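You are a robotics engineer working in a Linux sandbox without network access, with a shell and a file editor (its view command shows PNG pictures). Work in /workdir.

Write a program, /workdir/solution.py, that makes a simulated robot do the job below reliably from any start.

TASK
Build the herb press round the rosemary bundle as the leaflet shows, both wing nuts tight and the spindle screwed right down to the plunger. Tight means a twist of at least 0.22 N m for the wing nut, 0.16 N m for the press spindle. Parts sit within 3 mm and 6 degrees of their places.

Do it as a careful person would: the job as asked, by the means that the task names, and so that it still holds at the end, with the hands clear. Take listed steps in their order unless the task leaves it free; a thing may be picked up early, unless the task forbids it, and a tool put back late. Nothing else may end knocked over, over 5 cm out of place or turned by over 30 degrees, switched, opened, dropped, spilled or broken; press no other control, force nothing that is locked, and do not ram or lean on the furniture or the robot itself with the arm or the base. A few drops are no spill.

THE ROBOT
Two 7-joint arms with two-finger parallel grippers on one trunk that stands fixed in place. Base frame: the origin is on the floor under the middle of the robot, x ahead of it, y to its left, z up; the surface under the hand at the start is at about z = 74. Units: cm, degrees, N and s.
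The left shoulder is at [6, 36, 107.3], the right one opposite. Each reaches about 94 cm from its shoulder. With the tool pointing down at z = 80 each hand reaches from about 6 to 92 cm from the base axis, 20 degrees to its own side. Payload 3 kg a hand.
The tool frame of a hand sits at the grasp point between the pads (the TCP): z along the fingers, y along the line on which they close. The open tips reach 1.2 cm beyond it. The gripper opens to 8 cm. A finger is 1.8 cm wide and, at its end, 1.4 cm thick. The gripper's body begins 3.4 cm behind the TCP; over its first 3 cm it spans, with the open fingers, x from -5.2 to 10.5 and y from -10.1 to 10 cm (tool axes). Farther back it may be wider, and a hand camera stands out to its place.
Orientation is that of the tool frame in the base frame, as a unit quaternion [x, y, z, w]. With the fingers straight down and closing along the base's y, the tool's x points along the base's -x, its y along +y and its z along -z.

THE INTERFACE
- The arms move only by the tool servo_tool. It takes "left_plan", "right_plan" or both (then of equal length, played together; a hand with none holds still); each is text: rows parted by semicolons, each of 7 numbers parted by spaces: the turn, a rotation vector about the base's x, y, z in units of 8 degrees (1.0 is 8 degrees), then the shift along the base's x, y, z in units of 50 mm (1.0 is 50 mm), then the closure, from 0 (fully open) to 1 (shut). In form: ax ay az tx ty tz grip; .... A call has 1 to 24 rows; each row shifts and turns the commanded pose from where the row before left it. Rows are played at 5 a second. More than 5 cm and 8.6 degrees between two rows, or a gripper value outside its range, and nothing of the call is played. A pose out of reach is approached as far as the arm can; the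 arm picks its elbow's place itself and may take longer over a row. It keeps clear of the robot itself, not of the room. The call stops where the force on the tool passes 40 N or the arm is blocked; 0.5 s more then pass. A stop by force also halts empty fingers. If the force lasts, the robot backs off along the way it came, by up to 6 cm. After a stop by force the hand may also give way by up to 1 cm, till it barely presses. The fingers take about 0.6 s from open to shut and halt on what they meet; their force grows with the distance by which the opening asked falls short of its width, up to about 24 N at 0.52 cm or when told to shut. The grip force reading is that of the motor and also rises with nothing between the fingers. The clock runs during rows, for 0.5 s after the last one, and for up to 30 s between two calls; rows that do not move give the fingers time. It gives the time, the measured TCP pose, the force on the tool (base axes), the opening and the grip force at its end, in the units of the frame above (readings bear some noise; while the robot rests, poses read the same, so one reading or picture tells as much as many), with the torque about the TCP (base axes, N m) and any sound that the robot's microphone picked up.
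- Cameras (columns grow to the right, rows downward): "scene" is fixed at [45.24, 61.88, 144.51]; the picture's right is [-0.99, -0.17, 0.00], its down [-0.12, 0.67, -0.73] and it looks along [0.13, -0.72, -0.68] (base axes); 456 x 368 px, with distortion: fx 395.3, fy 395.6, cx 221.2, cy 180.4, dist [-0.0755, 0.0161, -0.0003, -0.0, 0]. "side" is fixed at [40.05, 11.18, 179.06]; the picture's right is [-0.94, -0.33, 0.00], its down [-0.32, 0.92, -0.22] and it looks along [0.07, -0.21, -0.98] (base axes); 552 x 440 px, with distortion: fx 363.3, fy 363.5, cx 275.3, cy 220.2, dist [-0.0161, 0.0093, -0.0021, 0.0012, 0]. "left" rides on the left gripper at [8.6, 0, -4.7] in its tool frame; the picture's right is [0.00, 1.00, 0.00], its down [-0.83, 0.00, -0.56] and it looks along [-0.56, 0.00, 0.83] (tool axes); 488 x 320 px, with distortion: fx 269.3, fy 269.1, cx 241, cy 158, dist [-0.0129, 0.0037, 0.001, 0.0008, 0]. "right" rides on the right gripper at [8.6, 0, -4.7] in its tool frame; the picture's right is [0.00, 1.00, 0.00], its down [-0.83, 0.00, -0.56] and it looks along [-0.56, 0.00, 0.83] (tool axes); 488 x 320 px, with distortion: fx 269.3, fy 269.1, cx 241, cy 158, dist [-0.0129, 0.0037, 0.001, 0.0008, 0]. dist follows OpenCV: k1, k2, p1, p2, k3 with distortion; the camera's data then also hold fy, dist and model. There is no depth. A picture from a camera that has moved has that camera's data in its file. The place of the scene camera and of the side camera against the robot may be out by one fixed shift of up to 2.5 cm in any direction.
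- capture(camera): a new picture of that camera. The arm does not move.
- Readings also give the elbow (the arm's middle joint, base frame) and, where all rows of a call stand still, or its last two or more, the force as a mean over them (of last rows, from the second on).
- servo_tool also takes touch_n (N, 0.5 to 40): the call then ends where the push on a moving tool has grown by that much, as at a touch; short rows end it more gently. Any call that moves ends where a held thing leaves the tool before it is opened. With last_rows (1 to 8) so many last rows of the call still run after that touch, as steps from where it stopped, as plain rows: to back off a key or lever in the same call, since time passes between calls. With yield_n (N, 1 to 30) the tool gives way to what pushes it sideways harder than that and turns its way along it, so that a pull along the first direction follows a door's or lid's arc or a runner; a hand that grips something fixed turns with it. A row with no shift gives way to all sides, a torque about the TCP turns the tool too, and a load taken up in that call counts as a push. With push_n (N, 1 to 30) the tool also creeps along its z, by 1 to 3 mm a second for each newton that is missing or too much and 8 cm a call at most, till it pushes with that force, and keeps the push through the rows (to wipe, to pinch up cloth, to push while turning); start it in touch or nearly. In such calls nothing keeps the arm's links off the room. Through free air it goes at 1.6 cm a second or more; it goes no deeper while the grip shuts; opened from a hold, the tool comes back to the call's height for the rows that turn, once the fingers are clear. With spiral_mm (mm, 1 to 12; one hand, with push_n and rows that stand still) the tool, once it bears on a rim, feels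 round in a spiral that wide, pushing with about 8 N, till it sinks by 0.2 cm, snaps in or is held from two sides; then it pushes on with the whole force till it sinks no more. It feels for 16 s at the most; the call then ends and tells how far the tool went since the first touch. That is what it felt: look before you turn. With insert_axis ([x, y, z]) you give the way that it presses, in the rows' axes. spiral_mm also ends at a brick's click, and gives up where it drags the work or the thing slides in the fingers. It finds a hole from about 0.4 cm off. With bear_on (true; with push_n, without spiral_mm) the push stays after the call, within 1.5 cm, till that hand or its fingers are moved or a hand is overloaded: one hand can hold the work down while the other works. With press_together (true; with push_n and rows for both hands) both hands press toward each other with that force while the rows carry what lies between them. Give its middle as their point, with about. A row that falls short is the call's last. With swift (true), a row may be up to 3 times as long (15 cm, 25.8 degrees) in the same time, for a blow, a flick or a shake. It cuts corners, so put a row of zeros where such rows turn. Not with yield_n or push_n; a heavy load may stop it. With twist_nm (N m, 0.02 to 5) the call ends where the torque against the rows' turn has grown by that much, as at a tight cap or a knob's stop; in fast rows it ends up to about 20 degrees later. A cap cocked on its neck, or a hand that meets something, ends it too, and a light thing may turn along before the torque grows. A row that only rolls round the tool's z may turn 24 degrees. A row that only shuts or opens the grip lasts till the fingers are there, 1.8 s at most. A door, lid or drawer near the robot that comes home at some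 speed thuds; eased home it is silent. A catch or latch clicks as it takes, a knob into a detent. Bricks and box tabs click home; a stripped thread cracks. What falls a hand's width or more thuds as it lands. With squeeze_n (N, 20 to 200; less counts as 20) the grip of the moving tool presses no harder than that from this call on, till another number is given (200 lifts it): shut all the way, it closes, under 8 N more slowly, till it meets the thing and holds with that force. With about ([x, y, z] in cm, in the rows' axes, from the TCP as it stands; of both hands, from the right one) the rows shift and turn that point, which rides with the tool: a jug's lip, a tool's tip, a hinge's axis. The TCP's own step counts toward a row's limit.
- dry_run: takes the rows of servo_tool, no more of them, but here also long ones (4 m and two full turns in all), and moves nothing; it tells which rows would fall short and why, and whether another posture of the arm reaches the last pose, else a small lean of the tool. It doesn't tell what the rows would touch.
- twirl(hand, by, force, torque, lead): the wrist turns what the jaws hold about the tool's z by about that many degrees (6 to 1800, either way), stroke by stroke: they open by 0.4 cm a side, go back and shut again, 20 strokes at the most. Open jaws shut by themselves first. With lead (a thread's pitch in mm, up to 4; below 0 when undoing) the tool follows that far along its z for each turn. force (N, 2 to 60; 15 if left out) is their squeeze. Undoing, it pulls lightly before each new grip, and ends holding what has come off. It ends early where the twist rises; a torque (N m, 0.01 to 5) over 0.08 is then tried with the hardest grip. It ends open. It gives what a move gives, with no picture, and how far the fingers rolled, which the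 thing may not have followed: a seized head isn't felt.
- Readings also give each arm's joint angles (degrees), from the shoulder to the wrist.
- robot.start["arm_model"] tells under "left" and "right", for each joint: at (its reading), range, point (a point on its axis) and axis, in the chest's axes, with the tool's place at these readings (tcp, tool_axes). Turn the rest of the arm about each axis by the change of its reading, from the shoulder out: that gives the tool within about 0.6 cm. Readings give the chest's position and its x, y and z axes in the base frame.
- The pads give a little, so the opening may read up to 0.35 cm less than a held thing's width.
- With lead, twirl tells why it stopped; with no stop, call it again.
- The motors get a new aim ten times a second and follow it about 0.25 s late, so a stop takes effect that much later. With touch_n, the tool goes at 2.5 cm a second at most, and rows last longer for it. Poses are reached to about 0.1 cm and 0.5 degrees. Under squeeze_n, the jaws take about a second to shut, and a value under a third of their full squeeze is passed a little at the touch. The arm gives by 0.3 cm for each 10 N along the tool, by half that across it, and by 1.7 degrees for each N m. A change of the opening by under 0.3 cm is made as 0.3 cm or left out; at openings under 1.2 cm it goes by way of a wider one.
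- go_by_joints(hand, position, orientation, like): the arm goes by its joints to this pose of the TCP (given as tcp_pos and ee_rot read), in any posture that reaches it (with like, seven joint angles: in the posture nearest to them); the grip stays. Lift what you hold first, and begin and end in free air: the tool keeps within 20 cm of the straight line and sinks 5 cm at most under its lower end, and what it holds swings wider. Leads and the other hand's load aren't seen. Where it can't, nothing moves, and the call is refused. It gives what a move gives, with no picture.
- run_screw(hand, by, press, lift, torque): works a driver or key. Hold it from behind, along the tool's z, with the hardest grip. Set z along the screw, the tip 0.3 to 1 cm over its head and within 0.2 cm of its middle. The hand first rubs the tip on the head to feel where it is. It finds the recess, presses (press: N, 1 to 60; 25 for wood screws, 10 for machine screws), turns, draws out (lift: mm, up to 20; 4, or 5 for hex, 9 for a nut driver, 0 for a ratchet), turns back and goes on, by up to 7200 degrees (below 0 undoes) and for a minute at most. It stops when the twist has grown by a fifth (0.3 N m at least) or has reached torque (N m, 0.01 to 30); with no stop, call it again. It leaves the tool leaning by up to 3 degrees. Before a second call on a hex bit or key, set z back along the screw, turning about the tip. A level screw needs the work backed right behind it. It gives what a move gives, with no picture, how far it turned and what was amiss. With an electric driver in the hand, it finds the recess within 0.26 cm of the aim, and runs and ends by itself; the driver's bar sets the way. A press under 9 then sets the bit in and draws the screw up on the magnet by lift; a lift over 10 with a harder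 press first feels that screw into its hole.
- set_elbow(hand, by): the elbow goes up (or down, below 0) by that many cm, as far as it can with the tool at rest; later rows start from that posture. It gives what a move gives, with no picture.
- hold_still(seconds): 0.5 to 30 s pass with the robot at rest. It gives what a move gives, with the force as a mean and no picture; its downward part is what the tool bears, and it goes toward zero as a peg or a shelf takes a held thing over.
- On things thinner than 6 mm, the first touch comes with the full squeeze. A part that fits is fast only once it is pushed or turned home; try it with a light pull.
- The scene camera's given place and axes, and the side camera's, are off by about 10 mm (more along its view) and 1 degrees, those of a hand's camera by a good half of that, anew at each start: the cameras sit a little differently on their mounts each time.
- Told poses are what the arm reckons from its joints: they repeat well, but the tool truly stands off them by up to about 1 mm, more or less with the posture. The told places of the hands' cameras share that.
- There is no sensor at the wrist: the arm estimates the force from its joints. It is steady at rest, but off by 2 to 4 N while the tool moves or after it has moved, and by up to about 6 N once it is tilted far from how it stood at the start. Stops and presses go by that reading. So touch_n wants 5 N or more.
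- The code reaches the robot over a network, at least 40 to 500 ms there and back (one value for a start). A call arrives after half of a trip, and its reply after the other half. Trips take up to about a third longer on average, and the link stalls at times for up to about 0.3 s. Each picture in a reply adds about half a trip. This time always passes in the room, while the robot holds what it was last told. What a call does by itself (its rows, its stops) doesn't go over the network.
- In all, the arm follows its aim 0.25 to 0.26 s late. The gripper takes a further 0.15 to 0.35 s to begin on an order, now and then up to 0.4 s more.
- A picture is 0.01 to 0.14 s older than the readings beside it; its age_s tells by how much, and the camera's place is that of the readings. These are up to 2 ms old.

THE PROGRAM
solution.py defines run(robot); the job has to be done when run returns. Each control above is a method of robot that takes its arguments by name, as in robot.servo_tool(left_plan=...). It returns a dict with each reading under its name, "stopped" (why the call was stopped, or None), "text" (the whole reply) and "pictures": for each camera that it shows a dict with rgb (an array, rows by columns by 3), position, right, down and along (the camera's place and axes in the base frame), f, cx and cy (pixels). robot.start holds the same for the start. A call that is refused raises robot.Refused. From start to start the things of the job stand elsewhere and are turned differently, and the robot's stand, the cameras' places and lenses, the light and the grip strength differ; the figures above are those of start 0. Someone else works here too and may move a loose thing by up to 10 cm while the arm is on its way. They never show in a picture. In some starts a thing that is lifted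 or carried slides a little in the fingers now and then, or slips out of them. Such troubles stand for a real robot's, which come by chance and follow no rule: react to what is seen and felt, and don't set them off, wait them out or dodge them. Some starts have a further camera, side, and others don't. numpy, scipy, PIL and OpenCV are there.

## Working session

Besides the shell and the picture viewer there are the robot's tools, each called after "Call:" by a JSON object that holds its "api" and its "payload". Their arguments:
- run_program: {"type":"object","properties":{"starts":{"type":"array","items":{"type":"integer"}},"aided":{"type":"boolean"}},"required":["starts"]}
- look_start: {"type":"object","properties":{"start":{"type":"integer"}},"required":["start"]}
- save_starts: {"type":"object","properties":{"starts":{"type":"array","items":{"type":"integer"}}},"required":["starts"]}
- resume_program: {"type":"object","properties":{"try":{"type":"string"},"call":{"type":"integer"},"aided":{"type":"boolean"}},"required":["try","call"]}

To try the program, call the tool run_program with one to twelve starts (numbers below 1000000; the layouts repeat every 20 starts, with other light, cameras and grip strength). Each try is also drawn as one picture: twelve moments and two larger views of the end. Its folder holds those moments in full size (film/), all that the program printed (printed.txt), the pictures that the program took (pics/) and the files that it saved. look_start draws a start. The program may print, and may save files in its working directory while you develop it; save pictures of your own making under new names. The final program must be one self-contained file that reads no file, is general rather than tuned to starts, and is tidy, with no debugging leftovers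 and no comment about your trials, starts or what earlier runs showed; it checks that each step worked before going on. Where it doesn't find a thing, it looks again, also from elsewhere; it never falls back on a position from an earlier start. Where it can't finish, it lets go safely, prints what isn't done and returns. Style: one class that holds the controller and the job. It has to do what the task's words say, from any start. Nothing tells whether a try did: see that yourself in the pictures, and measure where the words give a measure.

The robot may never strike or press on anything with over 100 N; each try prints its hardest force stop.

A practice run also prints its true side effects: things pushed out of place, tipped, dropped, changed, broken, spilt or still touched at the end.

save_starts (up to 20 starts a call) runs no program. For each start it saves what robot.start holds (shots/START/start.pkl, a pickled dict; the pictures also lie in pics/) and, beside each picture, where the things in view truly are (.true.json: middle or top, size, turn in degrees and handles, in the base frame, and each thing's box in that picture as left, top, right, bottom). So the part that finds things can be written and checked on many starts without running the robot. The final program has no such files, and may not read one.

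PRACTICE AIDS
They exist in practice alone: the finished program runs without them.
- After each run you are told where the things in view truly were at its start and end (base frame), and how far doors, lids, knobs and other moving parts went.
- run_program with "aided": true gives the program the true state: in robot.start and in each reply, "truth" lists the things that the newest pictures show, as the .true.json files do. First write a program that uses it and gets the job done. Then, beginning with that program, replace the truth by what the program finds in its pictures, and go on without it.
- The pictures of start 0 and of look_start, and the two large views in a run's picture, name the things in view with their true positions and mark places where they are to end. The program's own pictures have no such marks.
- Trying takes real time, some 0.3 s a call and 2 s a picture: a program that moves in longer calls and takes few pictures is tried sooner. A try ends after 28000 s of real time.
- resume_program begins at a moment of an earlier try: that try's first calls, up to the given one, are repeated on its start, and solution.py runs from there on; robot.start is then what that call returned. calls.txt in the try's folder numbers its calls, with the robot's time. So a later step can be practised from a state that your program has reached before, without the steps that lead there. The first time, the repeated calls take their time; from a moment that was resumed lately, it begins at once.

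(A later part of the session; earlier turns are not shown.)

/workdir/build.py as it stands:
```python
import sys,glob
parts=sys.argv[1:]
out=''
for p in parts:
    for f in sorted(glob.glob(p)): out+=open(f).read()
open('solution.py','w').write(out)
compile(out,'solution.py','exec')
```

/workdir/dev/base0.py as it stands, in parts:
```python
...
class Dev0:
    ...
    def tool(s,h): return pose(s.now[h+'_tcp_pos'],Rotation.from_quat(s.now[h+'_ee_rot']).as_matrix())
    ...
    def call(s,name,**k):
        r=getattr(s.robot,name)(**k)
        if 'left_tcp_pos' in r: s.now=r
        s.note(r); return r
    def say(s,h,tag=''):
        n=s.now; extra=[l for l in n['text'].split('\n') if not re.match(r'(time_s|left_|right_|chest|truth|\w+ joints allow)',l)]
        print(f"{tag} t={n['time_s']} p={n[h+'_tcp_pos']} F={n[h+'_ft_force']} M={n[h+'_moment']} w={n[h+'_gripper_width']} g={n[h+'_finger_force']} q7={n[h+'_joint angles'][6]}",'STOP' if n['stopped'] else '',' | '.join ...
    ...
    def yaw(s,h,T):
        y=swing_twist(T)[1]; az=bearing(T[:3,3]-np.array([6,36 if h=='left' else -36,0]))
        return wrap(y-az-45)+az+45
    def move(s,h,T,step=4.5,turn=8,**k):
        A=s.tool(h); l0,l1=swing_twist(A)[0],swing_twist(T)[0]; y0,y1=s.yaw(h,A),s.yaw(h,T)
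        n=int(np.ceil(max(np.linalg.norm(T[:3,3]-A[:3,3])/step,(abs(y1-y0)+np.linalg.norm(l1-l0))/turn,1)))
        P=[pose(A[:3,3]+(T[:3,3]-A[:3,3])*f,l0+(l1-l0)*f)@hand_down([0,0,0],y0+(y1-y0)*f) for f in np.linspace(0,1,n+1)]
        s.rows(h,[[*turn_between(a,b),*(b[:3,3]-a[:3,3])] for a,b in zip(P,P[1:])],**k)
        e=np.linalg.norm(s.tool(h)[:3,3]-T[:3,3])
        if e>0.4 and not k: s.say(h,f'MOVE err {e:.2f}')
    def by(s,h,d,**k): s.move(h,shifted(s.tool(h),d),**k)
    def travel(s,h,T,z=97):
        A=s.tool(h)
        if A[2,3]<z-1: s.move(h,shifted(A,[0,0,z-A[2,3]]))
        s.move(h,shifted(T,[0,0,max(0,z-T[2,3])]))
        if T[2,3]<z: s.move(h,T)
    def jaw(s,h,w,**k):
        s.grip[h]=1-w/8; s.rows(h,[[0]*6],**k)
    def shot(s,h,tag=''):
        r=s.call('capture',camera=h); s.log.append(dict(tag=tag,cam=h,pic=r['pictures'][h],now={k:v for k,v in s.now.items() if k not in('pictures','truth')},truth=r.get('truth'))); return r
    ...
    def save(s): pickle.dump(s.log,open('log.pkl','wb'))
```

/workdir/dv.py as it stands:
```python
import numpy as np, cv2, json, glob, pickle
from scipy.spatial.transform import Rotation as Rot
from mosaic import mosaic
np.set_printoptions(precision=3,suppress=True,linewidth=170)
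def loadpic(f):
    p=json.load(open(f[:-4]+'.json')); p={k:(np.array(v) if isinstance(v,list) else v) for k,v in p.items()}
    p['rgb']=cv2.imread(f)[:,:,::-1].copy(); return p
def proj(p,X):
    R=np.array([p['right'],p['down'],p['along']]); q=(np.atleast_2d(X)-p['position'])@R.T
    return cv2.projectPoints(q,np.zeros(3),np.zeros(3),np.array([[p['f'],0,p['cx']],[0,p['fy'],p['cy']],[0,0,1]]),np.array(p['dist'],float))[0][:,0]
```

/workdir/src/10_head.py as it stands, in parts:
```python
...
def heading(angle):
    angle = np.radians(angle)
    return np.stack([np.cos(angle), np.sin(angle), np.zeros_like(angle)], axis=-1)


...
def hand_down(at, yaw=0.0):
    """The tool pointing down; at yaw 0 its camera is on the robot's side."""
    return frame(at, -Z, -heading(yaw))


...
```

View /workdir/v/a.png

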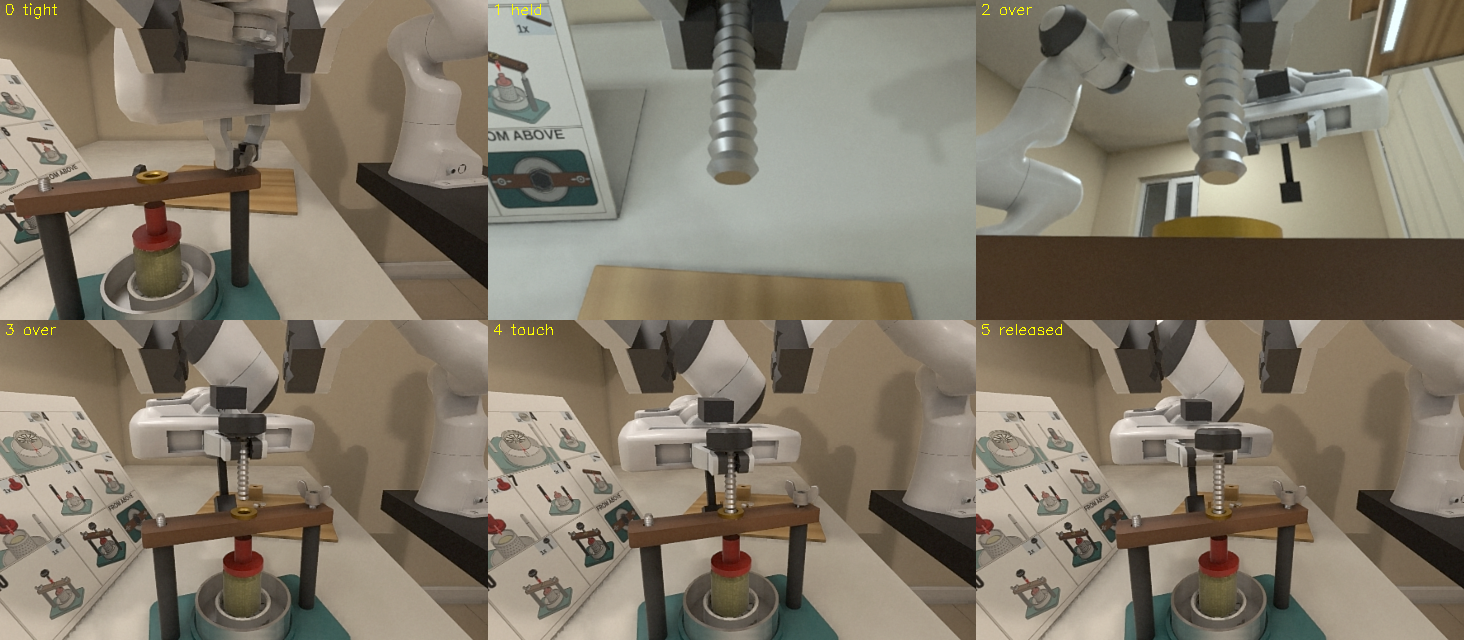

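```bash
cd /workdir; ls -la . src dev runs; cat src/10_head.py; cat dev/base0.py
```

```text
.:
total 84
drwxr-xr-x  9 agent agent 4096 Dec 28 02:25 .
drwxr-xr-x 22 root  root  4096 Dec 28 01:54 ..
-rw-r--r--  1 agent agent  182 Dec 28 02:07 build.py
drwxr-xr-x  2 agent agent 4096 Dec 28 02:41 dev
-rw-r--r--  1 agent agent  724 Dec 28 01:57 dump.py
-rw-r--r--  1 agent agent  616 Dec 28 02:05 dv.py
-rw-r--r--  1 agent agent  772 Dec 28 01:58 mosaic.py
drwxr-xr-x  2 agent agent 4096 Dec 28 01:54 pics
drwxr-xr-x 10 agent agent 4096 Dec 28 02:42 runs
drwxr-xr-x 22 agent agent 4096 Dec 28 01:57 shots
-rw-r--r--  1 agent agent  356 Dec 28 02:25 show.py
-rw-r--r--  1 agent agent 7414 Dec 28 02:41 solution.py
drwxr-xr-x  2 agent agent 4096 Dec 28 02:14 src
drwxr-xr-x  3 agent agent 4096 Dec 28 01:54 start0
-rw-r--r--  1 agent agent 2337 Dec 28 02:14 t_ba.py
-rw-r--r--  1 agent agent  744 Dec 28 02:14 t_cal.py
-rw-r--r--  1 agent agent 4954 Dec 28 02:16 t_dim.py
drwxr-xr-x  2 agent agent 4096 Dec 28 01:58 v

dev:
total 44
drwxr-xr-x 2 agent agent 4096 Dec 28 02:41 .
drwxr-xr-x 9 agent agent 4096 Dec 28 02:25 ..
-rw-r--r-- 1 agent agent 3143 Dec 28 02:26 base0.py
-rw-r--r-- 1 agent agent 1348 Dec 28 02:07 collect1.py
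-rw-r--r-- 1 agent agent 2768 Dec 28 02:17 exp1.py
-rw-r--r-- 1 agent agent  925 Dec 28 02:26 exp2.py
-rw-r--r-- 1 agent agent  937 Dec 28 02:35 exp3.py
-rw-r--r-- 1 agent agent 1808 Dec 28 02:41 exp4.py
-rw-r--r-- 1 agent agent  126 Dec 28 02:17 quiet.py
-rw-r--r-- 1 agent agent 5072 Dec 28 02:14 vis0.py

runs:
total 40
drwxr-xr-x 10 agent agent 4096 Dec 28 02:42 .
drwxr-xr-x  9 agent agent 4096 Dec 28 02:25 ..
drwxr-xr-x  4 agent agent 4096 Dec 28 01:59 002_start5
drwxr-xr-x  4 agent agent 4096 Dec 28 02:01 003_start5
drwxr-xr-x  4 agent agent 4096 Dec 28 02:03 004_start0
drwxr-xr-x  4 agent agent 4096 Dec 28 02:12 005_start2
drwxr-xr-x  4 agent agent 4096 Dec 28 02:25 006_start2
drwxr-xr-x  4 agent agent 4096 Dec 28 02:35 007_start2
drwxr-xr-x  4 agent agent 4096 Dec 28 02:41 008_start2
drwxr-xr-x  4 agent agent 4096 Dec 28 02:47 009_start2

src:
total 20
drwxr-xr-x 2 agent agent 4096 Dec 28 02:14 .
drwxr-xr-x 9 agent agent 4096 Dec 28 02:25 ..
-rw-r--r-- 1 agent agent 2337 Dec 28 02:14 10_head.py
-rw-r--r-- 1 agent agent 5421 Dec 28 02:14 20_shapes.py
"""Builds the herb press round the rosemary bundle, in the order of its leaflet.

Lengths are in cm and angles in degrees. Poses are 4 x 4 matrices in the robot's base frame,
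unless a name says that they are relative to the tool or to the press.
"""
import re
from types import SimpleNamespace as Record

import cv2
import numpy as np
from scipy.spatial.transform import Rotation

HANDS = ("left", "right")
X, Y, Z = np.eye(3)


def unit(v):
    v = np.asarray(v, float)
    return v / np.maximum(np.linalg.norm(v, axis=-1, keepdims=True), 1e-9)


def pose(at=(0, 0, 0), turn=(0, 0, 0)):
    """The pose at a point, turned by a rotation vector or a rotation matrix."""
    turn = np.asarray(turn, float)
    out = np.eye(4)
    out[:3, :3] = turn if turn.ndim == 2 else cv2.Rodrigues(np.radians(turn))[0]
    out[:3, 3] = at
    return out


def frame(at, z, x):
    """The pose at a point with the given z axis and its x axis as near to x as can be."""
    z = unit(z)
    x = unit(x - z * np.dot(x, z))
    return pose(at, np.column_stack([x, np.cross(z, x), z]))


def inverse(a):
    return pose(-a[:3, :3].T @ a[:3, 3], a[:3, :3].T)


def apply(a, points):
    return np.asarray(points, float) @ a[:3, :3].T + a[:3, 3]


def shifted(a, by):
    return pose(a[:3, 3] + by, a[:3, :3])


def turned(a, turn, about):
    """The pose turned about a point by a rotation vector."""
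    return pose(about, turn) @ pose(-np.asarray(about, float)) @ a


def turn_between(a, b):
    return Rotation.from_matrix(b[:3, :3] @ a[:3, :3].T).as_rotvec(degrees=True)


def heading(angle):
    angle = np.radians(angle)
    return np.stack([np.cos(angle), np.sin(angle), np.zeros_like(angle)], axis=-1)


def bearing(v):
    return np.degrees(np.arctan2(v[1], v[0]))


def angle_between(u, v):
    return np.degrees(np.arccos(np.clip(np.dot(unit(u), unit(v)), -1, 1)))


def wrap(angle, period=360.0):
    return (angle + period / 2) % period - period / 2


def hand_down(at, yaw=0.0):
    """The tool pointing down; at yaw 0 its camera is on the robot's side."""
    return frame(at, -Z, -heading(yaw))


def swing_twist(tool):
    """Splits a tool's orientation into its lean from straight down and its yaw."""
    z = tool[:3, 2]
    lean = unit(np.cross(-Z, z)) * angle_between(-Z, z)
    return lean, bearing(-(pose(turn=-lean) @ tool)[:3, 0])


import pickle
class Unfinished(Exception): pass
CAM=frame([8.6,0,-4.7],[-.5625,0,.8268],Y)
class Dev0:
    def __init__(s,robot):
        s.robot=robot; s.now=robot.start; s.log=[]; s.grip={h:(0 if s.now[h+'_finger_force']<8 else 1) for h in HANDS}
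        for h in HANDS:
            if s.grip[h]==0: s.grip[h]=max(0,1-s.width(h)/8)
        s.truth={}; s.note(robot.start)
    def note(s,r):
        if 'truth' in r:
            T={}
            for t in r['truth']: T.setdefault(t['name'],[]).append(t)
            s.truth.update(T)
    def tool(s,h): return pose(s.now[h+'_tcp_pos'],Rotation.from_quat(s.now[h+'_ee_rot']).as_matrix())
    def width(s,h): return s.now[h+'_gripper_width']
    def call(s,name,**k):
        r=getattr(s.robot,name)(**k)
        if 'left_tcp_pos' in r: s.now=r
        s.note(r); return r
    def say(s,h,tag=''):
        n=s.now; extra=[l for l in n['text'].split('\n') if not re.match(r'(time_s|left_|right_|chest|truth|\w+ joints allow)',l)]
        print(f"{tag} t={n['time_s']} p={n[h+'_tcp_pos']} F={n[h+'_ft_force']} M={n[h+'_moment']} w={n[h+'_gripper_width']} g={n[h+'_finger_force']} q7={n[h+'_joint angles'][6]}",'STOP' if n['stopped'] else '',' | '.join(extra).replace('the commanded pose now lies on the row\'s line, as far along as the tool got','')[:420])
    def rows(s,h,rows,**k):
        for i in range(0,len(rows),24):
            s.call('servo_tool',**{h+'_plan':';'.join(' '.join(f'{v:.5f}' for v in [*(np.array(r[:3])/8),*(np.array(r[3:6])/5),s.grip[h]]) for r in rows[i:i+24])},**k)
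            if s.now['stopped']: break
    def yaw(s,h,T):
        y=swing_twist(T)[1]; az=bearing(T[:3,3]-np.array([6,36 if h=='left' else -36,0]))
        return wrap(y-az-45)+az+45
    def move(s,h,T,step=4.5,turn=8,**k):
        A=s.tool(h); l0,l1=swing_twist(A)[0],swing_twist(T)[0]; y0,y1=s.yaw(h,A),s.yaw(h,T)
        n=int(np.ceil(max(np.linalg.norm(T[:3,3]-A[:3,3])/step,(abs(y1-y0)+np.linalg.norm(l1-l0))/turn,1)))
        P=[pose(A[:3,3]+(T[:3,3]-A[:3,3])*f,l0+(l1-l0)*f)@hand_down([0,0,0],y0+(y1-y0)*f) for f in np.linspace(0,1,n+1)]
        s.rows(h,[[*turn_between(a,b),*(b[:3,3]-a[:3,3])] for a,b in zip(P,P[1:])],**k)
        e=np.linalg.norm(s.tool(h)[:3,3]-T[:3,3])
        if e>0.4 and not k: s.say(h,f'MOVE err {e:.2f}')
    def by(s,h,d,**k): s.move(h,shifted(s.tool(h),d),**k)
    def travel(s,h,T,z=97):
        A=s.tool(h)
        if A[2,3]<z-1: s.move(h,shifted(A,[0,0,z-A[2,3]]))
        s.move(h,shifted(T,[0,0,max(0,z-T[2,3])]))
        if T[2,3]<z: s.move(h,T)
    def jaw(s,h,w,**k):
        s.grip[h]=1-w/8; s.rows(h,[[0]*6],**k)
    def shot(s,h,tag=''):
        r=s.call('capture',camera=h); s.log.append(dict(tag=tag,cam=h,pic=r['pictures'][h],now={k:v for k,v in s.now.items() if k not in('pictures','truth')},truth=r.get('truth'))); return r
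    def lookpose(s,c,az,el,d,roll=0):
        al=heading(az)*np.cos(np.radians(el))-Z*np.sin(np.radians(el))
        return frame(np.array(c)-al*d,al,heading(az+90))@pose(turn=[0,0,roll])@inverse(CAM)
    def T(s,name,i=0): return np.array(s.truth[name][i]['centre'])
    def save(s): pickle.dump(s.log,open('log.pkl','wb'))
```

```bash
cd /workdir; cat dev/exp4.py; cat dev/quiet.py; cat src/20_shapes.py; cat show.py; tail -30 runs/009_start2/calls.txt
```

```text
import time
def run(robot):
    s=Dev0(robot)
    try:
        B=np.array([59.2,6.88,74]); by=18; h='right'
        def nut(n='wing nut'): print('   ',[[t[k] for k in('centre','tilt','yaw')] for t in s.truth[n][:1]+s.truth['press base']])
        def R(*rows,**k): s.call('servo_tool',right_plan=';'.join(f'0 0 {a/8:.4f} 0 0 {z/5:.4f} {g}' for a,z,g in rows),**k)
        t0=time.time()
        for k in range(10):
            R(*[(-20,-0.07/9,1)]*9,twist_nm=0.15); s.say(h,f'turn {k} yaw={s.yaw(h,s.tool(h)):.0f}'); nut()
            if s.now['stopped']: break
            R((0,0,0.35),*[(22.5,0,0.35)]*8,(0,0,1))
        print('real',time.time()-t0)
        for k in range(12):
            R((-4,0,1),(0,0,1),(0,0,1)); s.say(h,f'step {k} yaw={s.yaw(h,s.tool(h)):.1f}'); nut()
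            if abs(s.now['right_moment'][2])>0.6 or s.now['stopped']: break
        s.shot('left','tight'); nut(); s.jaw(h,5); s.say(h,'open'); s.by(h,[0,0,7]); s.say(h,'up')
        a=unit([0.987,-0.101,0.129]); tip=np.array([68.2,-30.93,75.3])
        s.by('left',[0,10,5])
        T=hand_down(tip+5.2*a+[0,0,0.2],-6); s.grip[h]=0.6; s.travel(h,shifted(T,[0,0,5])); s.move(h,T,touch_n=8); s.jaw(h,0); s.say(h,'grip'); s.by(h,[0,0,19]); s.shot(h,'held'); nut('press spindle')
        rel=inverse(frame(tip,a,Z))@T
        P=frame(B+[0,0,14.4],Z,-heading(108))@rel
        s.travel(h,shifted(P,[0,0,1]),z=99); s.say(h,'over'); s.travel('left',s.lookpose(B+[0,0,17],-90,15,26),z=90); s.shot(h,'over'); s.shot('left','over'); nut('press spindle')
        s.move(h,shifted(P,[0,0,-1.2]),touch_n=5,step=0.15); s.say(h,f'down {P[2,3]}'); s.shot('left','touch'); nut('press spindle')
        s.jaw(h,3); s.by(h,-heading(108)*4); s.shot('left','released'); nut('press spindle')
        print('real',time.time()-t0)
    finally: s.save()

_r=run
def run(robot):
    import io,contextlib
    with open('out.txt','w') as f, contextlib.redirect_stdout(f): _r(robot)

def loop_samples(corners, gap):
    """Evenly spread points along a closed polygon, with the direction of the polygon at each."""
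    sides = np.roll(corners, -1, axis=0) - corners
    lengths = np.linalg.norm(sides, axis=1)
    ends = np.cumsum(lengths)
    count = max(int(ends[-1] / gap), 10)
    along = (np.arange(count) + 0.5) * ends[-1] / count
    k = np.searchsorted(ends, along)
    return corners[k] + sides[k] * (1 - (ends[k] - along) / lengths[k])[:, None], unit(sides[k])


def circle(radius, count=96, start=0.0):
    return radius * heading(start + np.arange(count) * 360.0 / count)[:, :2]


def rounded_box(half_x, half_y, radius):
    signs = np.repeat([[1, 1], [-1, 1], [-1, -1], [1, -1]], 6, axis=0)
    return circle(radius, 24, 7.5) + signs * [half_x - radius, half_y - radius]


def solid(colour, section, z0, z1, bore=0.0, place=None, gap=0.3):
    """A prism along z over a convex outline, or a cylinder where the section is a radius; it may be bored."""
    place = np.eye(4) if place is None else place
    radius = section if np.isscalar(section) else 0.0
    outline = circle(radius) if radius else np.array(section, float)
    normals = unit((np.roll(outline, -1, axis=0) - outline) @ [[0, -1], [1, 0]])
    loops = [outline] + ([circle(bore)] if bore else [])
    edges = [loop_samples(np.column_stack([loop, np.full(len(loop), z)]), gap) for loop in loops for z in (z0, z1)]
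    rim = loop_samples(np.column_stack([outline, np.zeros(len(outline))]), 2 * gap)[0]
    levels = np.linspace(z0, z1, 2 * int((z1 - z0) / gap / 2 + 1) + 1)[1::2]
    inner = rim.mean(axis=0) + bore * unit(rim)
    shares = np.linspace(0, 1, 2 * int(np.linalg.norm(rim - inner, axis=1).min() / gap / 2 + 1) + 1)[1::2]
    skin = [rim + Z * z for z in levels] + [inner + (rim - inner) * s + Z * z for s in shares for z in (z0, z1)]
    return Record(colour=colour, place=place, back=inverse(place), radius=radius, bore=bore, z0=z0, z1=z1, gap=gap,
                  normals=normals, offsets=(normals * outline).sum(axis=1), skin=apply(place, np.vstack(skin)),
                  points=apply(place, np.vstack([e[0] for e in edges])),
                  tangents=np.vstack([e[1] for e in edges]) @ place[:3, :3].T)


def block(x0, x1, y0, y1, z0, z1):
    return solid("any", [(x0, y0), (x1, y0), (x1, y1), (x0, y1)], z0, z1, gap=1.0)


def cylinder_span(start, way, radius):
    a = np.maximum((way[:, :2] ** 2).sum(axis=1), 1e-12)
    b = (start[:, :2] * way[:, :2]).sum(axis=1)
    root = np.sqrt(np.maximum(b * b - a * ((start[:, :2] ** 2).sum(axis=1) - radius ** 2), 0))
    return (-b - root) / a, (-b + root) / a


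def hidden(solids, points, eye, grow=-0.03):
    """Tells which points lie behind or inside the solids, seen from the eye."""
    out = np.zeros(len(points), bool)
    for s in solids:
        start = apply(s.back, points)
        way = apply(s.back, eye) - start
        way[np.abs(way) < 1e-9] = 1e-9
        low, high = (s.z0 - grow - start[:, 2]) / way[:, 2], (s.z1 + grow - start[:, 2]) / way[:, 2]
        enter, leave = np.maximum(np.minimum(low, high), 0), np.minimum(np.maximum(low, high), 1)
        if s.radius:
            near, far = cylinder_span(start, way, s.radius + grow)
        else:
            rate = way[:, :2] @ s.normals.T + 1e-12
            cross = (s.offsets + grow - start[:, :2] @ s.normals.T) / rate
            near, far = np.where(rate < 0, cross, -1).max(axis=1), np.where(rate > 0, cross, 2).min(axis=1)
        enter, leave = np.maximum(enter, near), np.minimum(leave, far)
        inside = leave - enter
        if s.bore:
            near, far = cylinder_span(start, way, max(s.bore - grow, 0))
            inside -= np.maximum(np.minimum(leave, far) - np.maximum(enter, near), 0)
        out |= inside > 1e-4
    return out


def contour(solids, eye):
    """The edges and outlines of solids that the eye can see: points and their tangents."""
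    points, tangents = [s.points for s in solids], [s.tangents for s in solids]
    for s in solids:
        local = apply(s.back, eye)
        far = np.hypot(*local[:2])
        if s.radius and far > 1.2 * s.radius and s.z1 - s.z0 > s.gap:
            levels = np.arange(s.z0 + s.gap / 2, s.z1, s.gap)
            for side in (-1, 1):
                foot = s.radius * heading(bearing(local) + side * np.degrees(np.arccos(s.radius / far)))
                points.append(apply(s.place, foot + np.outer(levels, Z)))
                tangents.append(np.tile(s.place[:3, 2], (len(levels), 1)))
    points, tangents = np.vstack(points), np.vstack(tangents)
    seen = ~hidden(solids, points, eye)
    return points[seen], tangents[seen]


def project(view, points):
    """Pixels and depths of points of the base frame."""
    local = (points - view.eye[:3, 3]) @ view.eye[:3, :3]
    depth = local[..., 2]
    x, y = (np.clip(local[..., k] / np.maximum(depth, 1e-3), -1.6, 1.6) for k in (0, 1))
    k1, k2, p1, p2, k3 = view.dist
    r2 = x * x + y * y
    gain = 1 + r2 * (k1 + r2 * (k2 + r2 * k3))
    u = x * gain + 2 * p1 * x * y + p2 * (r2 + 2 * x * x)
    v = y * gain + 2 * p2 * x * y + p1 * (r2 + 2 * y * y)
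    return np.stack([u, v], axis=-1) * view.focal + view.centre, depth


def sample(image, pixels):
    """The image's values at an array of pixels, which has two leading dimensions."""
    return cv2.remap(image, pixels.astype(np.float32), None, cv2.INTER_LINEAR, borderMode=cv2.BORDER_REPLICATE)


from dv import *
import sys
d=sorted(glob.glob(f'runs/{sys.argv[1]}*'))[0]
log=pickle.load(open(d+'/log.pkl','rb'))
idx=eval(sys.argv[4]) if len(sys.argv)>4 else range(len(log))
mosaic([(255*(log[i]['pic']['rgb'][::-1,::-1,::-1]/255.)**.8).astype(np.uint8) for i in idx],int(sys.argv[2]),float(sys.argv[3]),'v/a.png',[f"{i} {log[i]['tag']}" for i in idx])
181 306.4 s servo_tool
182 307.7 s servo_tool
183 309.1 s servo_tool
184 310.5 s servo_tool
185 311.8 s servo_tool
186 313.2 s servo_tool
187 314.5 s servo_tool
188 315.9 s servo_tool
189 316.1 s capture
190 317.8 s servo_tool
191 319.0 s servo_tool
192 321.1 s servo_tool
193 325.7 s servo_tool
194 327.2 s servo_tool
195 330.1 s servo_tool
196 331.6 s servo_tool
197 333.4 s servo_tool
198 333.6 s capture
199 334.9 s servo_tool
200 340.6 s servo_tool
201 341.6 s servo_tool
202 342.6 s servo_tool
203 343.9 s servo_tool
204 344.2 s capture
205 344.6 s capture
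206 347.9 s servo_tool
207 348.2 s capture
208 349.5 s servo_tool
209 350.5 s servo_tool
210 350.7 s capture
```

```bash
cd /workdir; cat runs/009_start2/out.txt | cut -c1-260 | tail -60; cat > dev/exp5.py <<'EOF'
import time
def run(robot):
    s=Dev0(robot)
    try:
        B=np.array([59.2,6.88,74]); by=18; h='right'
        def nut(n='wing nut'): print('   ',[[t[k] for k in('centre','tilt','yaw')] for t in s.truth[n][:1]+s.truth['press base']])
        def R(*rows,**k): s.call('servo_tool',right_plan=';'.join(f'0 0 {a/8:.4f} 0 0 {z/5:.4f} {g}' for a,z,g in rows),**k)
        s.by(h,-heading(108)*4); s.by(h,[0,0,8])
        N=B-7.8*heading(by); N[2]=90.2
        s.grip[h]=0.4
        s.travel(h,hand_down(N+[0,0,3],137),z=99); s.move(h,hand_down(N,137)); s.jaw(h,0); s.say(h,'grip'); s.shot('left','grip'); nut()
        for k in range(10):
            R(*[(-20,-0.075/9,1)]*9,twist_nm=0.3); s.say(h,f'turn {k} yaw={s.yaw(h,s.tool(h)):.0f}'); s.shot('left','t'); nut()
            if s.now['stopped']: break
            R((0,0,0.35),*[(22.5,0,0.35)]*8,(0,0,1))
        R((0,0,1),(0,0,1),(0,0,1)); s.say(h,'rest')
        for k in range(8):
            R((-3,0,1),(0,0,1),(0,0,1)); s.say(h,f'step {k} yaw={s.yaw(h,s.tool(h)):.1f}'); s.shot('left','t'); nut()
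            if abs(s.now['right_moment'][2])>0.8 or s.now['stopped']: break
        s.jaw(h,5); s.say(h,'open'); s.by(h,[0,0,7]); s.say(h,'up'); s.shot('left','tight'); nut(); 
    finally: s.save()
EOF
python3 build.py src/10_head.py dev/base0.py dev/exp5.py dev/quiet.py
```

```text
turn 0 yaw=186 t=299.5 p=[51.74, 4.49, 89.89] F=[-1.2, 1.4, 1.5] M=[-0.09, 0.08, -0.06] w=1.61 g=34.1 q7=-132.6 STOP stopped in row 3 (right hand): the torque grew by the amount asked; the commanded pose is now the measured one
    [[[51.8, 4.5, 89.6], 0, -175.0], [[59.2, 6.9, 81.5], 0, -162.0]]
real 5.268982410430908
step 0 yaw=181.9 t=300.8 p=[51.74, 4.49, 89.88] F=[0.1, -1.6, -0.4] M=[0.0, 0.11, -0.16] w=1.61 g=33.4 q7=-128.8  
    [[[51.8, 4.5, 89.6], 0, -179.0], [[59.2, 6.9, 81.5], 0, -162.0]]
step 1 yaw=178.1 t=302.2 p=[51.74, 4.49, 89.88] F=[-1.0, -1.3, 0.2] M=[0.13, 0.05, -0.19] w=1.61 g=34.2 q7=-125.2  
    [[[51.8, 4.5, 89.6], 0, 177.0], [[59.2, 6.9, 81.5], 0, -162.0]]
step 2 yaw=174.0 t=303.6 p=[51.74, 4.49, 89.88] F=[-0.8, -1.4, 0.7] M=[0.17, 0.01, -0.18] w=1.61 g=33.9 q7=-121.4  
    [[[51.8, 4.5, 89.6], 0, 173.0], [[59.2, 6.9, 81.5], 0, -162.0]]
step 3 yaw=170.1 t=304.9 p=[51.74, 4.5, 89.88] F=[-0.1, -0.6, 1.1] M=[0.04, 0.06, -0.2] w=1.61 g=33.4 q7=-117.8  
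    [[[51.8, 4.5, 89.6], 0, 169.0], [[59.2, 6.9, 81.5], 0, -162.0]]
step 4 yaw=166.1 t=306.4 p=[51.74, 4.5, 89.88] F=[-1.4, 0.6, 0.7] M=[0.1, 0.0, -0.21] w=1.61 g=34.3 q7=-114.0  
    [[[51.8, 4.5, 89.6], 0, 165.0], [[59.2, 6.9, 81.5], 0, -162.0]]
step 5 yaw=162.2 t=307.7 p=[51.74, 4.5, 89.88] F=[-0.5, -0.2, 0.8] M=[0.06, 0.09, 0.0] w=1.61 g=33.4 q7=-110.3  
    [[[51.8, 4.5, 89.6], 0, 161.0], [[59.2, 6.9, 81.5], 0, -162.0]]
step 6 yaw=158.1 t=309.1 p=[51.74, 4.5, 89.88] F=[-0.9, -0.1, 0.8] M=[0.07, 0.0, -0.07] w=1.61 g=33.9 q7=-106.5  
    [[[51.8, 4.5, 89.6], 0, 157.0], [[59.2, 6.9, 81.5], 0, -162.0]]
step 7 yaw=154.2 t=310.5 p=[51.74, 4.5, 89.88] F=[-2.4, 0.8, 1.6] M=[-0.03, -0.1, -0.11] w=1.61 g=33.5 q7=-102.9  
    [[[51.8, 4.5, 89.6], 0, 154.0], [[59.2, 6.9, 81.5], 0, -162.0]]
step 8 yaw=150.2 t=311.8 p=[51.74, 4.5, 89.87] F=[-2.7, 0.2, 1.6] M=[-0.08, -0.26, -0.08] w=1.61 g=33.6 q7=-99.2  
    [[[51.8, 4.5, 89.6], 0, 150.0], [[59.2, 6.9, 81.5], 0, -162.0]]
step 9 yaw=146.2 t=313.2 p=[51.74, 4.5, 89.87] F=[-2.2, -0.6, 0.3] M=[-0.05, -0.1, -0.04] w=1.61 g=34.4 q7=-95.4  
    [[[51.8, 4.5, 89.6], 0, 146.0], [[59.2, 6.9, 81.5], 0, -162.0]]
step 10 yaw=142.1 t=314.5 p=[51.74, 4.51, 89.87] F=[-2.6, 1.7, 0.3] M=[-0.2, -0.12, -0.07] w=1.61 g=34.4 q7=-91.5  
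    [[[51.8, 4.5, 89.6], 0, 141.0], [[59.2, 6.9, 81.5], 0, -162.0]]
step 11 yaw=138.1 t=315.9 p=[51.75, 4.51, 89.87] F=[-2.1, 1.2, 0.8] M=[-0.32, -0.11, -0.11] w=1.61 g=34.5 q7=-87.8  
    [[[51.8, 4.5, 89.6], 0, 137.0], [[59.2, 6.9, 81.5], 0, -162.0]]
    [[[51.8, 4.5, 89.6], 0, 137.0], [[59.2, 6.9, 81.5], 0, -162.0]]
open t=317.8 p=[51.75, 4.5, 89.87] F=[-2.1, 1.2, 0.8] M=[-0.3, -0.11, -0.12] w=5.02 g=0.0 q7=-87.8  
up t=319.0 p=[51.71, 4.46, 96.86] F=[-0.8, 0.2, 0.6] M=[-0.19, 0.07, -0.16] w=5.02 g=0.1 q7=-90.2  
grip t=331.6 p=[73.32, -31.46, 76.08] F=[-0.4, -0.2, 3.2] M=[-0.11, -0.07, 0.06] w=1.06 g=33.6 q7=6.2  
    [[[72.3, -31.4, 95.0], 82, -164.0], [[59.2, 6.9, 81.5], 0, -162.0]]
over t=342.6 p=[59.26, 6.69, 94.65] F=[2.3, -0.7, -1.6] M=[0.08, 0.12, -0.12] w=1.06 g=34.0 q7=-134.8  
    [[[59.2, 6.7, 93.6], 0, -68.0], [[59.2, 6.9, 81.5], 0, -162.0]]
down 93.62578696798072 t=347.9 p=[59.28, 6.71, 93.25] F=[0.5, -1.6, 0.2] M=[-0.01, 0.03, -0.21] w=1.06 g=33.8 q7=-135.6 STOP stopped in row 12 (right hand): the force on the tool changed by as much as was asked; 
    [[[59.3, 6.7, 92.3], 2, -63.0], [[59.2, 6.9, 81.5], 0, -162.0]]
    [[[59.2, 6.9, 92.3], 0, -63.0], [[59.2, 6.9, 81.5], 0, -162.0]]
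real 127.26520586013794
```

Call:
{"api": "resume_program", "payload": {"try": "009_start2", "call": 210, "aided": true}}

```text
start 2: the program ran to its end; ended at 376 s after 23 calls; force stops 0; side effects: none; picture: runs/010_start2/film.png
truly, at the start (base frame, cm): press base middle [59.2, 6.9, 81.5], turned -162.0 degrees; drip pan middle [41.6, 32.2, 76.4], turned 89.0 degrees; drain disc middle [61.1, 45.4, 75.8], turned 11.0 degrees; sieve tube middle [52.5, 36.2, 77.8], turned -72.0 degrees; rosemary bundle middle [61.4, 36.2, 77.3], turned -134.0 degrees; red plunger middle [61.3, 27.1, 76.5], turned 116.0 degrees; wooden crossbar middle [44.9, -23.6, 75.7], turned 104.0 degrees; black sleeve middle [63.3, -22.2, 80.3], turned -99.0 degrees; black sleeve middle [62.2, -29.1, 80.3], turned -99.0 degrees; wing nut middle [54.5, -18.2, 75.6], turned -127.0 degrees; wing nut middle [56.0, -29.5, 75.6], turned -130.0 degrees; press spindle middle [72.4, -31.3, 75.9], turned 174.0 degrees; parts board middle [55.0, -30.0, 76.1], turned -99.0 degrees; parts board middle [51.7, 36.3, 74.4], turned -90.0 degrees
truly, at the end (base frame, cm): press base middle [59.8, 5.7, 81.5], turned -169.0 degrees; drip pan middle [59.9, 5.7, 77.2], turned 100.0 degrees; drain disc middle [59.9, 5.6, 77.0], turned -22.0 degrees; sieve tube middle [50.8, 43.6, 77.8], turned -69.0 degrees; rosemary bundle middle [60.0, 5.7, 79.7], turned -167.0 degrees; red plunger middle [59.9, 5.6, 83.9], turned 82.0 degrees; wooden crossbar middle [59.9, 5.7, 87.5], turned 11.0 degrees; black sleeve middle [67.6, 7.2, 81.1], turned -179.0 degrees; black sleeve middle [52.2, 4.2, 81.1], turned -178.0 degrees; wing nut middle [52.2, 4.2, 89.6], turned 135.0 degrees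; wing nut middle [56.1, -29.3, 75.6], turned -130.0 degrees; press spindle middle [59.9, 5.7, 92.3], turned -69.0 degrees; parts board middle [51.7, 36.3, 74.4], turned -90.0 degrees; leaflet middle [87.5, 0.1, 87.3], turned -93.0 degrees; parts board middle [54.9, -30.0, 76.1], turned -99.0 degrees
```

```bash
cd /workdir; cut -c1-300 runs/010_start2/out.txt; python3 show.py 010 3 1.0
```

```text
grip t=361.4 p=[51.8, 4.45, 90.17] F=[-0.9, -0.4, -0.7] M=[-0.13, 0.01, -0.09] w=1.6 g=34.1 q7=-87.6  
    [[[51.8, 4.5, 89.6], 0, 137.0], [[59.2, 6.9, 81.5], 0, -162.0]]
turn 0 yaw=128 t=362.9 p=[51.73, 4.69, 90.12] F=[0.2, 5.0, 1.0] M=[-0.09, 0.12, 0.04] w=1.52 g=33.8 q7=-77.9 STOP stopped in row 2 (right hand): the torque grew by the amount asked; the commanded pose is now the measured one
    [[[52.1, 4.2, 89.6], 0, 148.0], [[59.8, 5.8, 81.5], 0, -168.0]]
rest t=364.6 p=[51.73, 4.69, 90.13] F=[0.6, 5.5, 1.4] M=[-0.14, 0.15, 0.09] w=1.51 g=34.2 q7=-77.8  
step 0 yaw=125.1 t=365.9 p=[51.76, 4.71, 90.13] F=[2.8, 7.2, 2.0] M=[-0.24, 0.32, 0.1] w=1.51 g=33.5 q7=-75.0  
    [[[52.1, 4.2, 89.6], 0, 145.0], [[59.8, 5.8, 81.5], 0, -168.0]]
step 1 yaw=122.0 t=367.7 p=[51.81, 4.7, 90.14] F=[2.3, 6.3, 0.5] M=[-0.16, 0.24, 0.1] w=1.51 g=34.2 q7=-72.3  
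    [[[52.1, 4.2, 89.6], 0, 142.0], [[59.8, 5.8, 81.5], 0, -168.0]]
step 2 yaw=119.5 t=369.4 p=[51.83, 4.72, 90.14] F=[2.0, 8.3, 2.0] M=[-0.15, -0.07, 0.22] w=1.51 g=34.5 q7=-69.8  
    [[[52.1, 4.2, 89.6], 0, 140.0], [[59.8, 5.8, 81.5], 0, -168.0]]
step 3 yaw=117.3 t=371.2 p=[51.84, 4.72, 90.14] F=[2.9, 8.8, 1.0] M=[-0.3, -0.75, 0.8] w=1.51 g=33.8 q7=-67.1  
    [[[52.1, 4.1, 89.6], 0, 137.0], [[59.8, 5.8, 81.5], 0, -168.0]]
step 4 yaw=115.6 t=372.9 p=[51.86, 4.68, 90.16] F=[2.1, 5.9, 1.1] M=[-0.8, -0.8, 1.33] w=1.51 g=34.2 q7=-64.7  
    [[[52.2, 4.1, 89.6], 0, 136.0], [[59.8, 5.7, 81.5], 0, -168.0]]
open t=374.6 p=[51.59, 4.82, 90.23] F=[-2.1, 8.2, 0.9] M=[-0.45, 0.02, 0.51] w=5.02 g=0.0 q7=-63.9  
up t=375.9 p=[51.76, 4.46, 97.22] F=[-1.7, 0.3, 1.1] M=[0.09, -0.07, -0.06] w=5.02 g=0.1 q7=-65.9  
    [[[52.2, 4.2, 89.6], 0, 135.0], [[59.8, 5.7, 81.5], 0, -169.0]]
```

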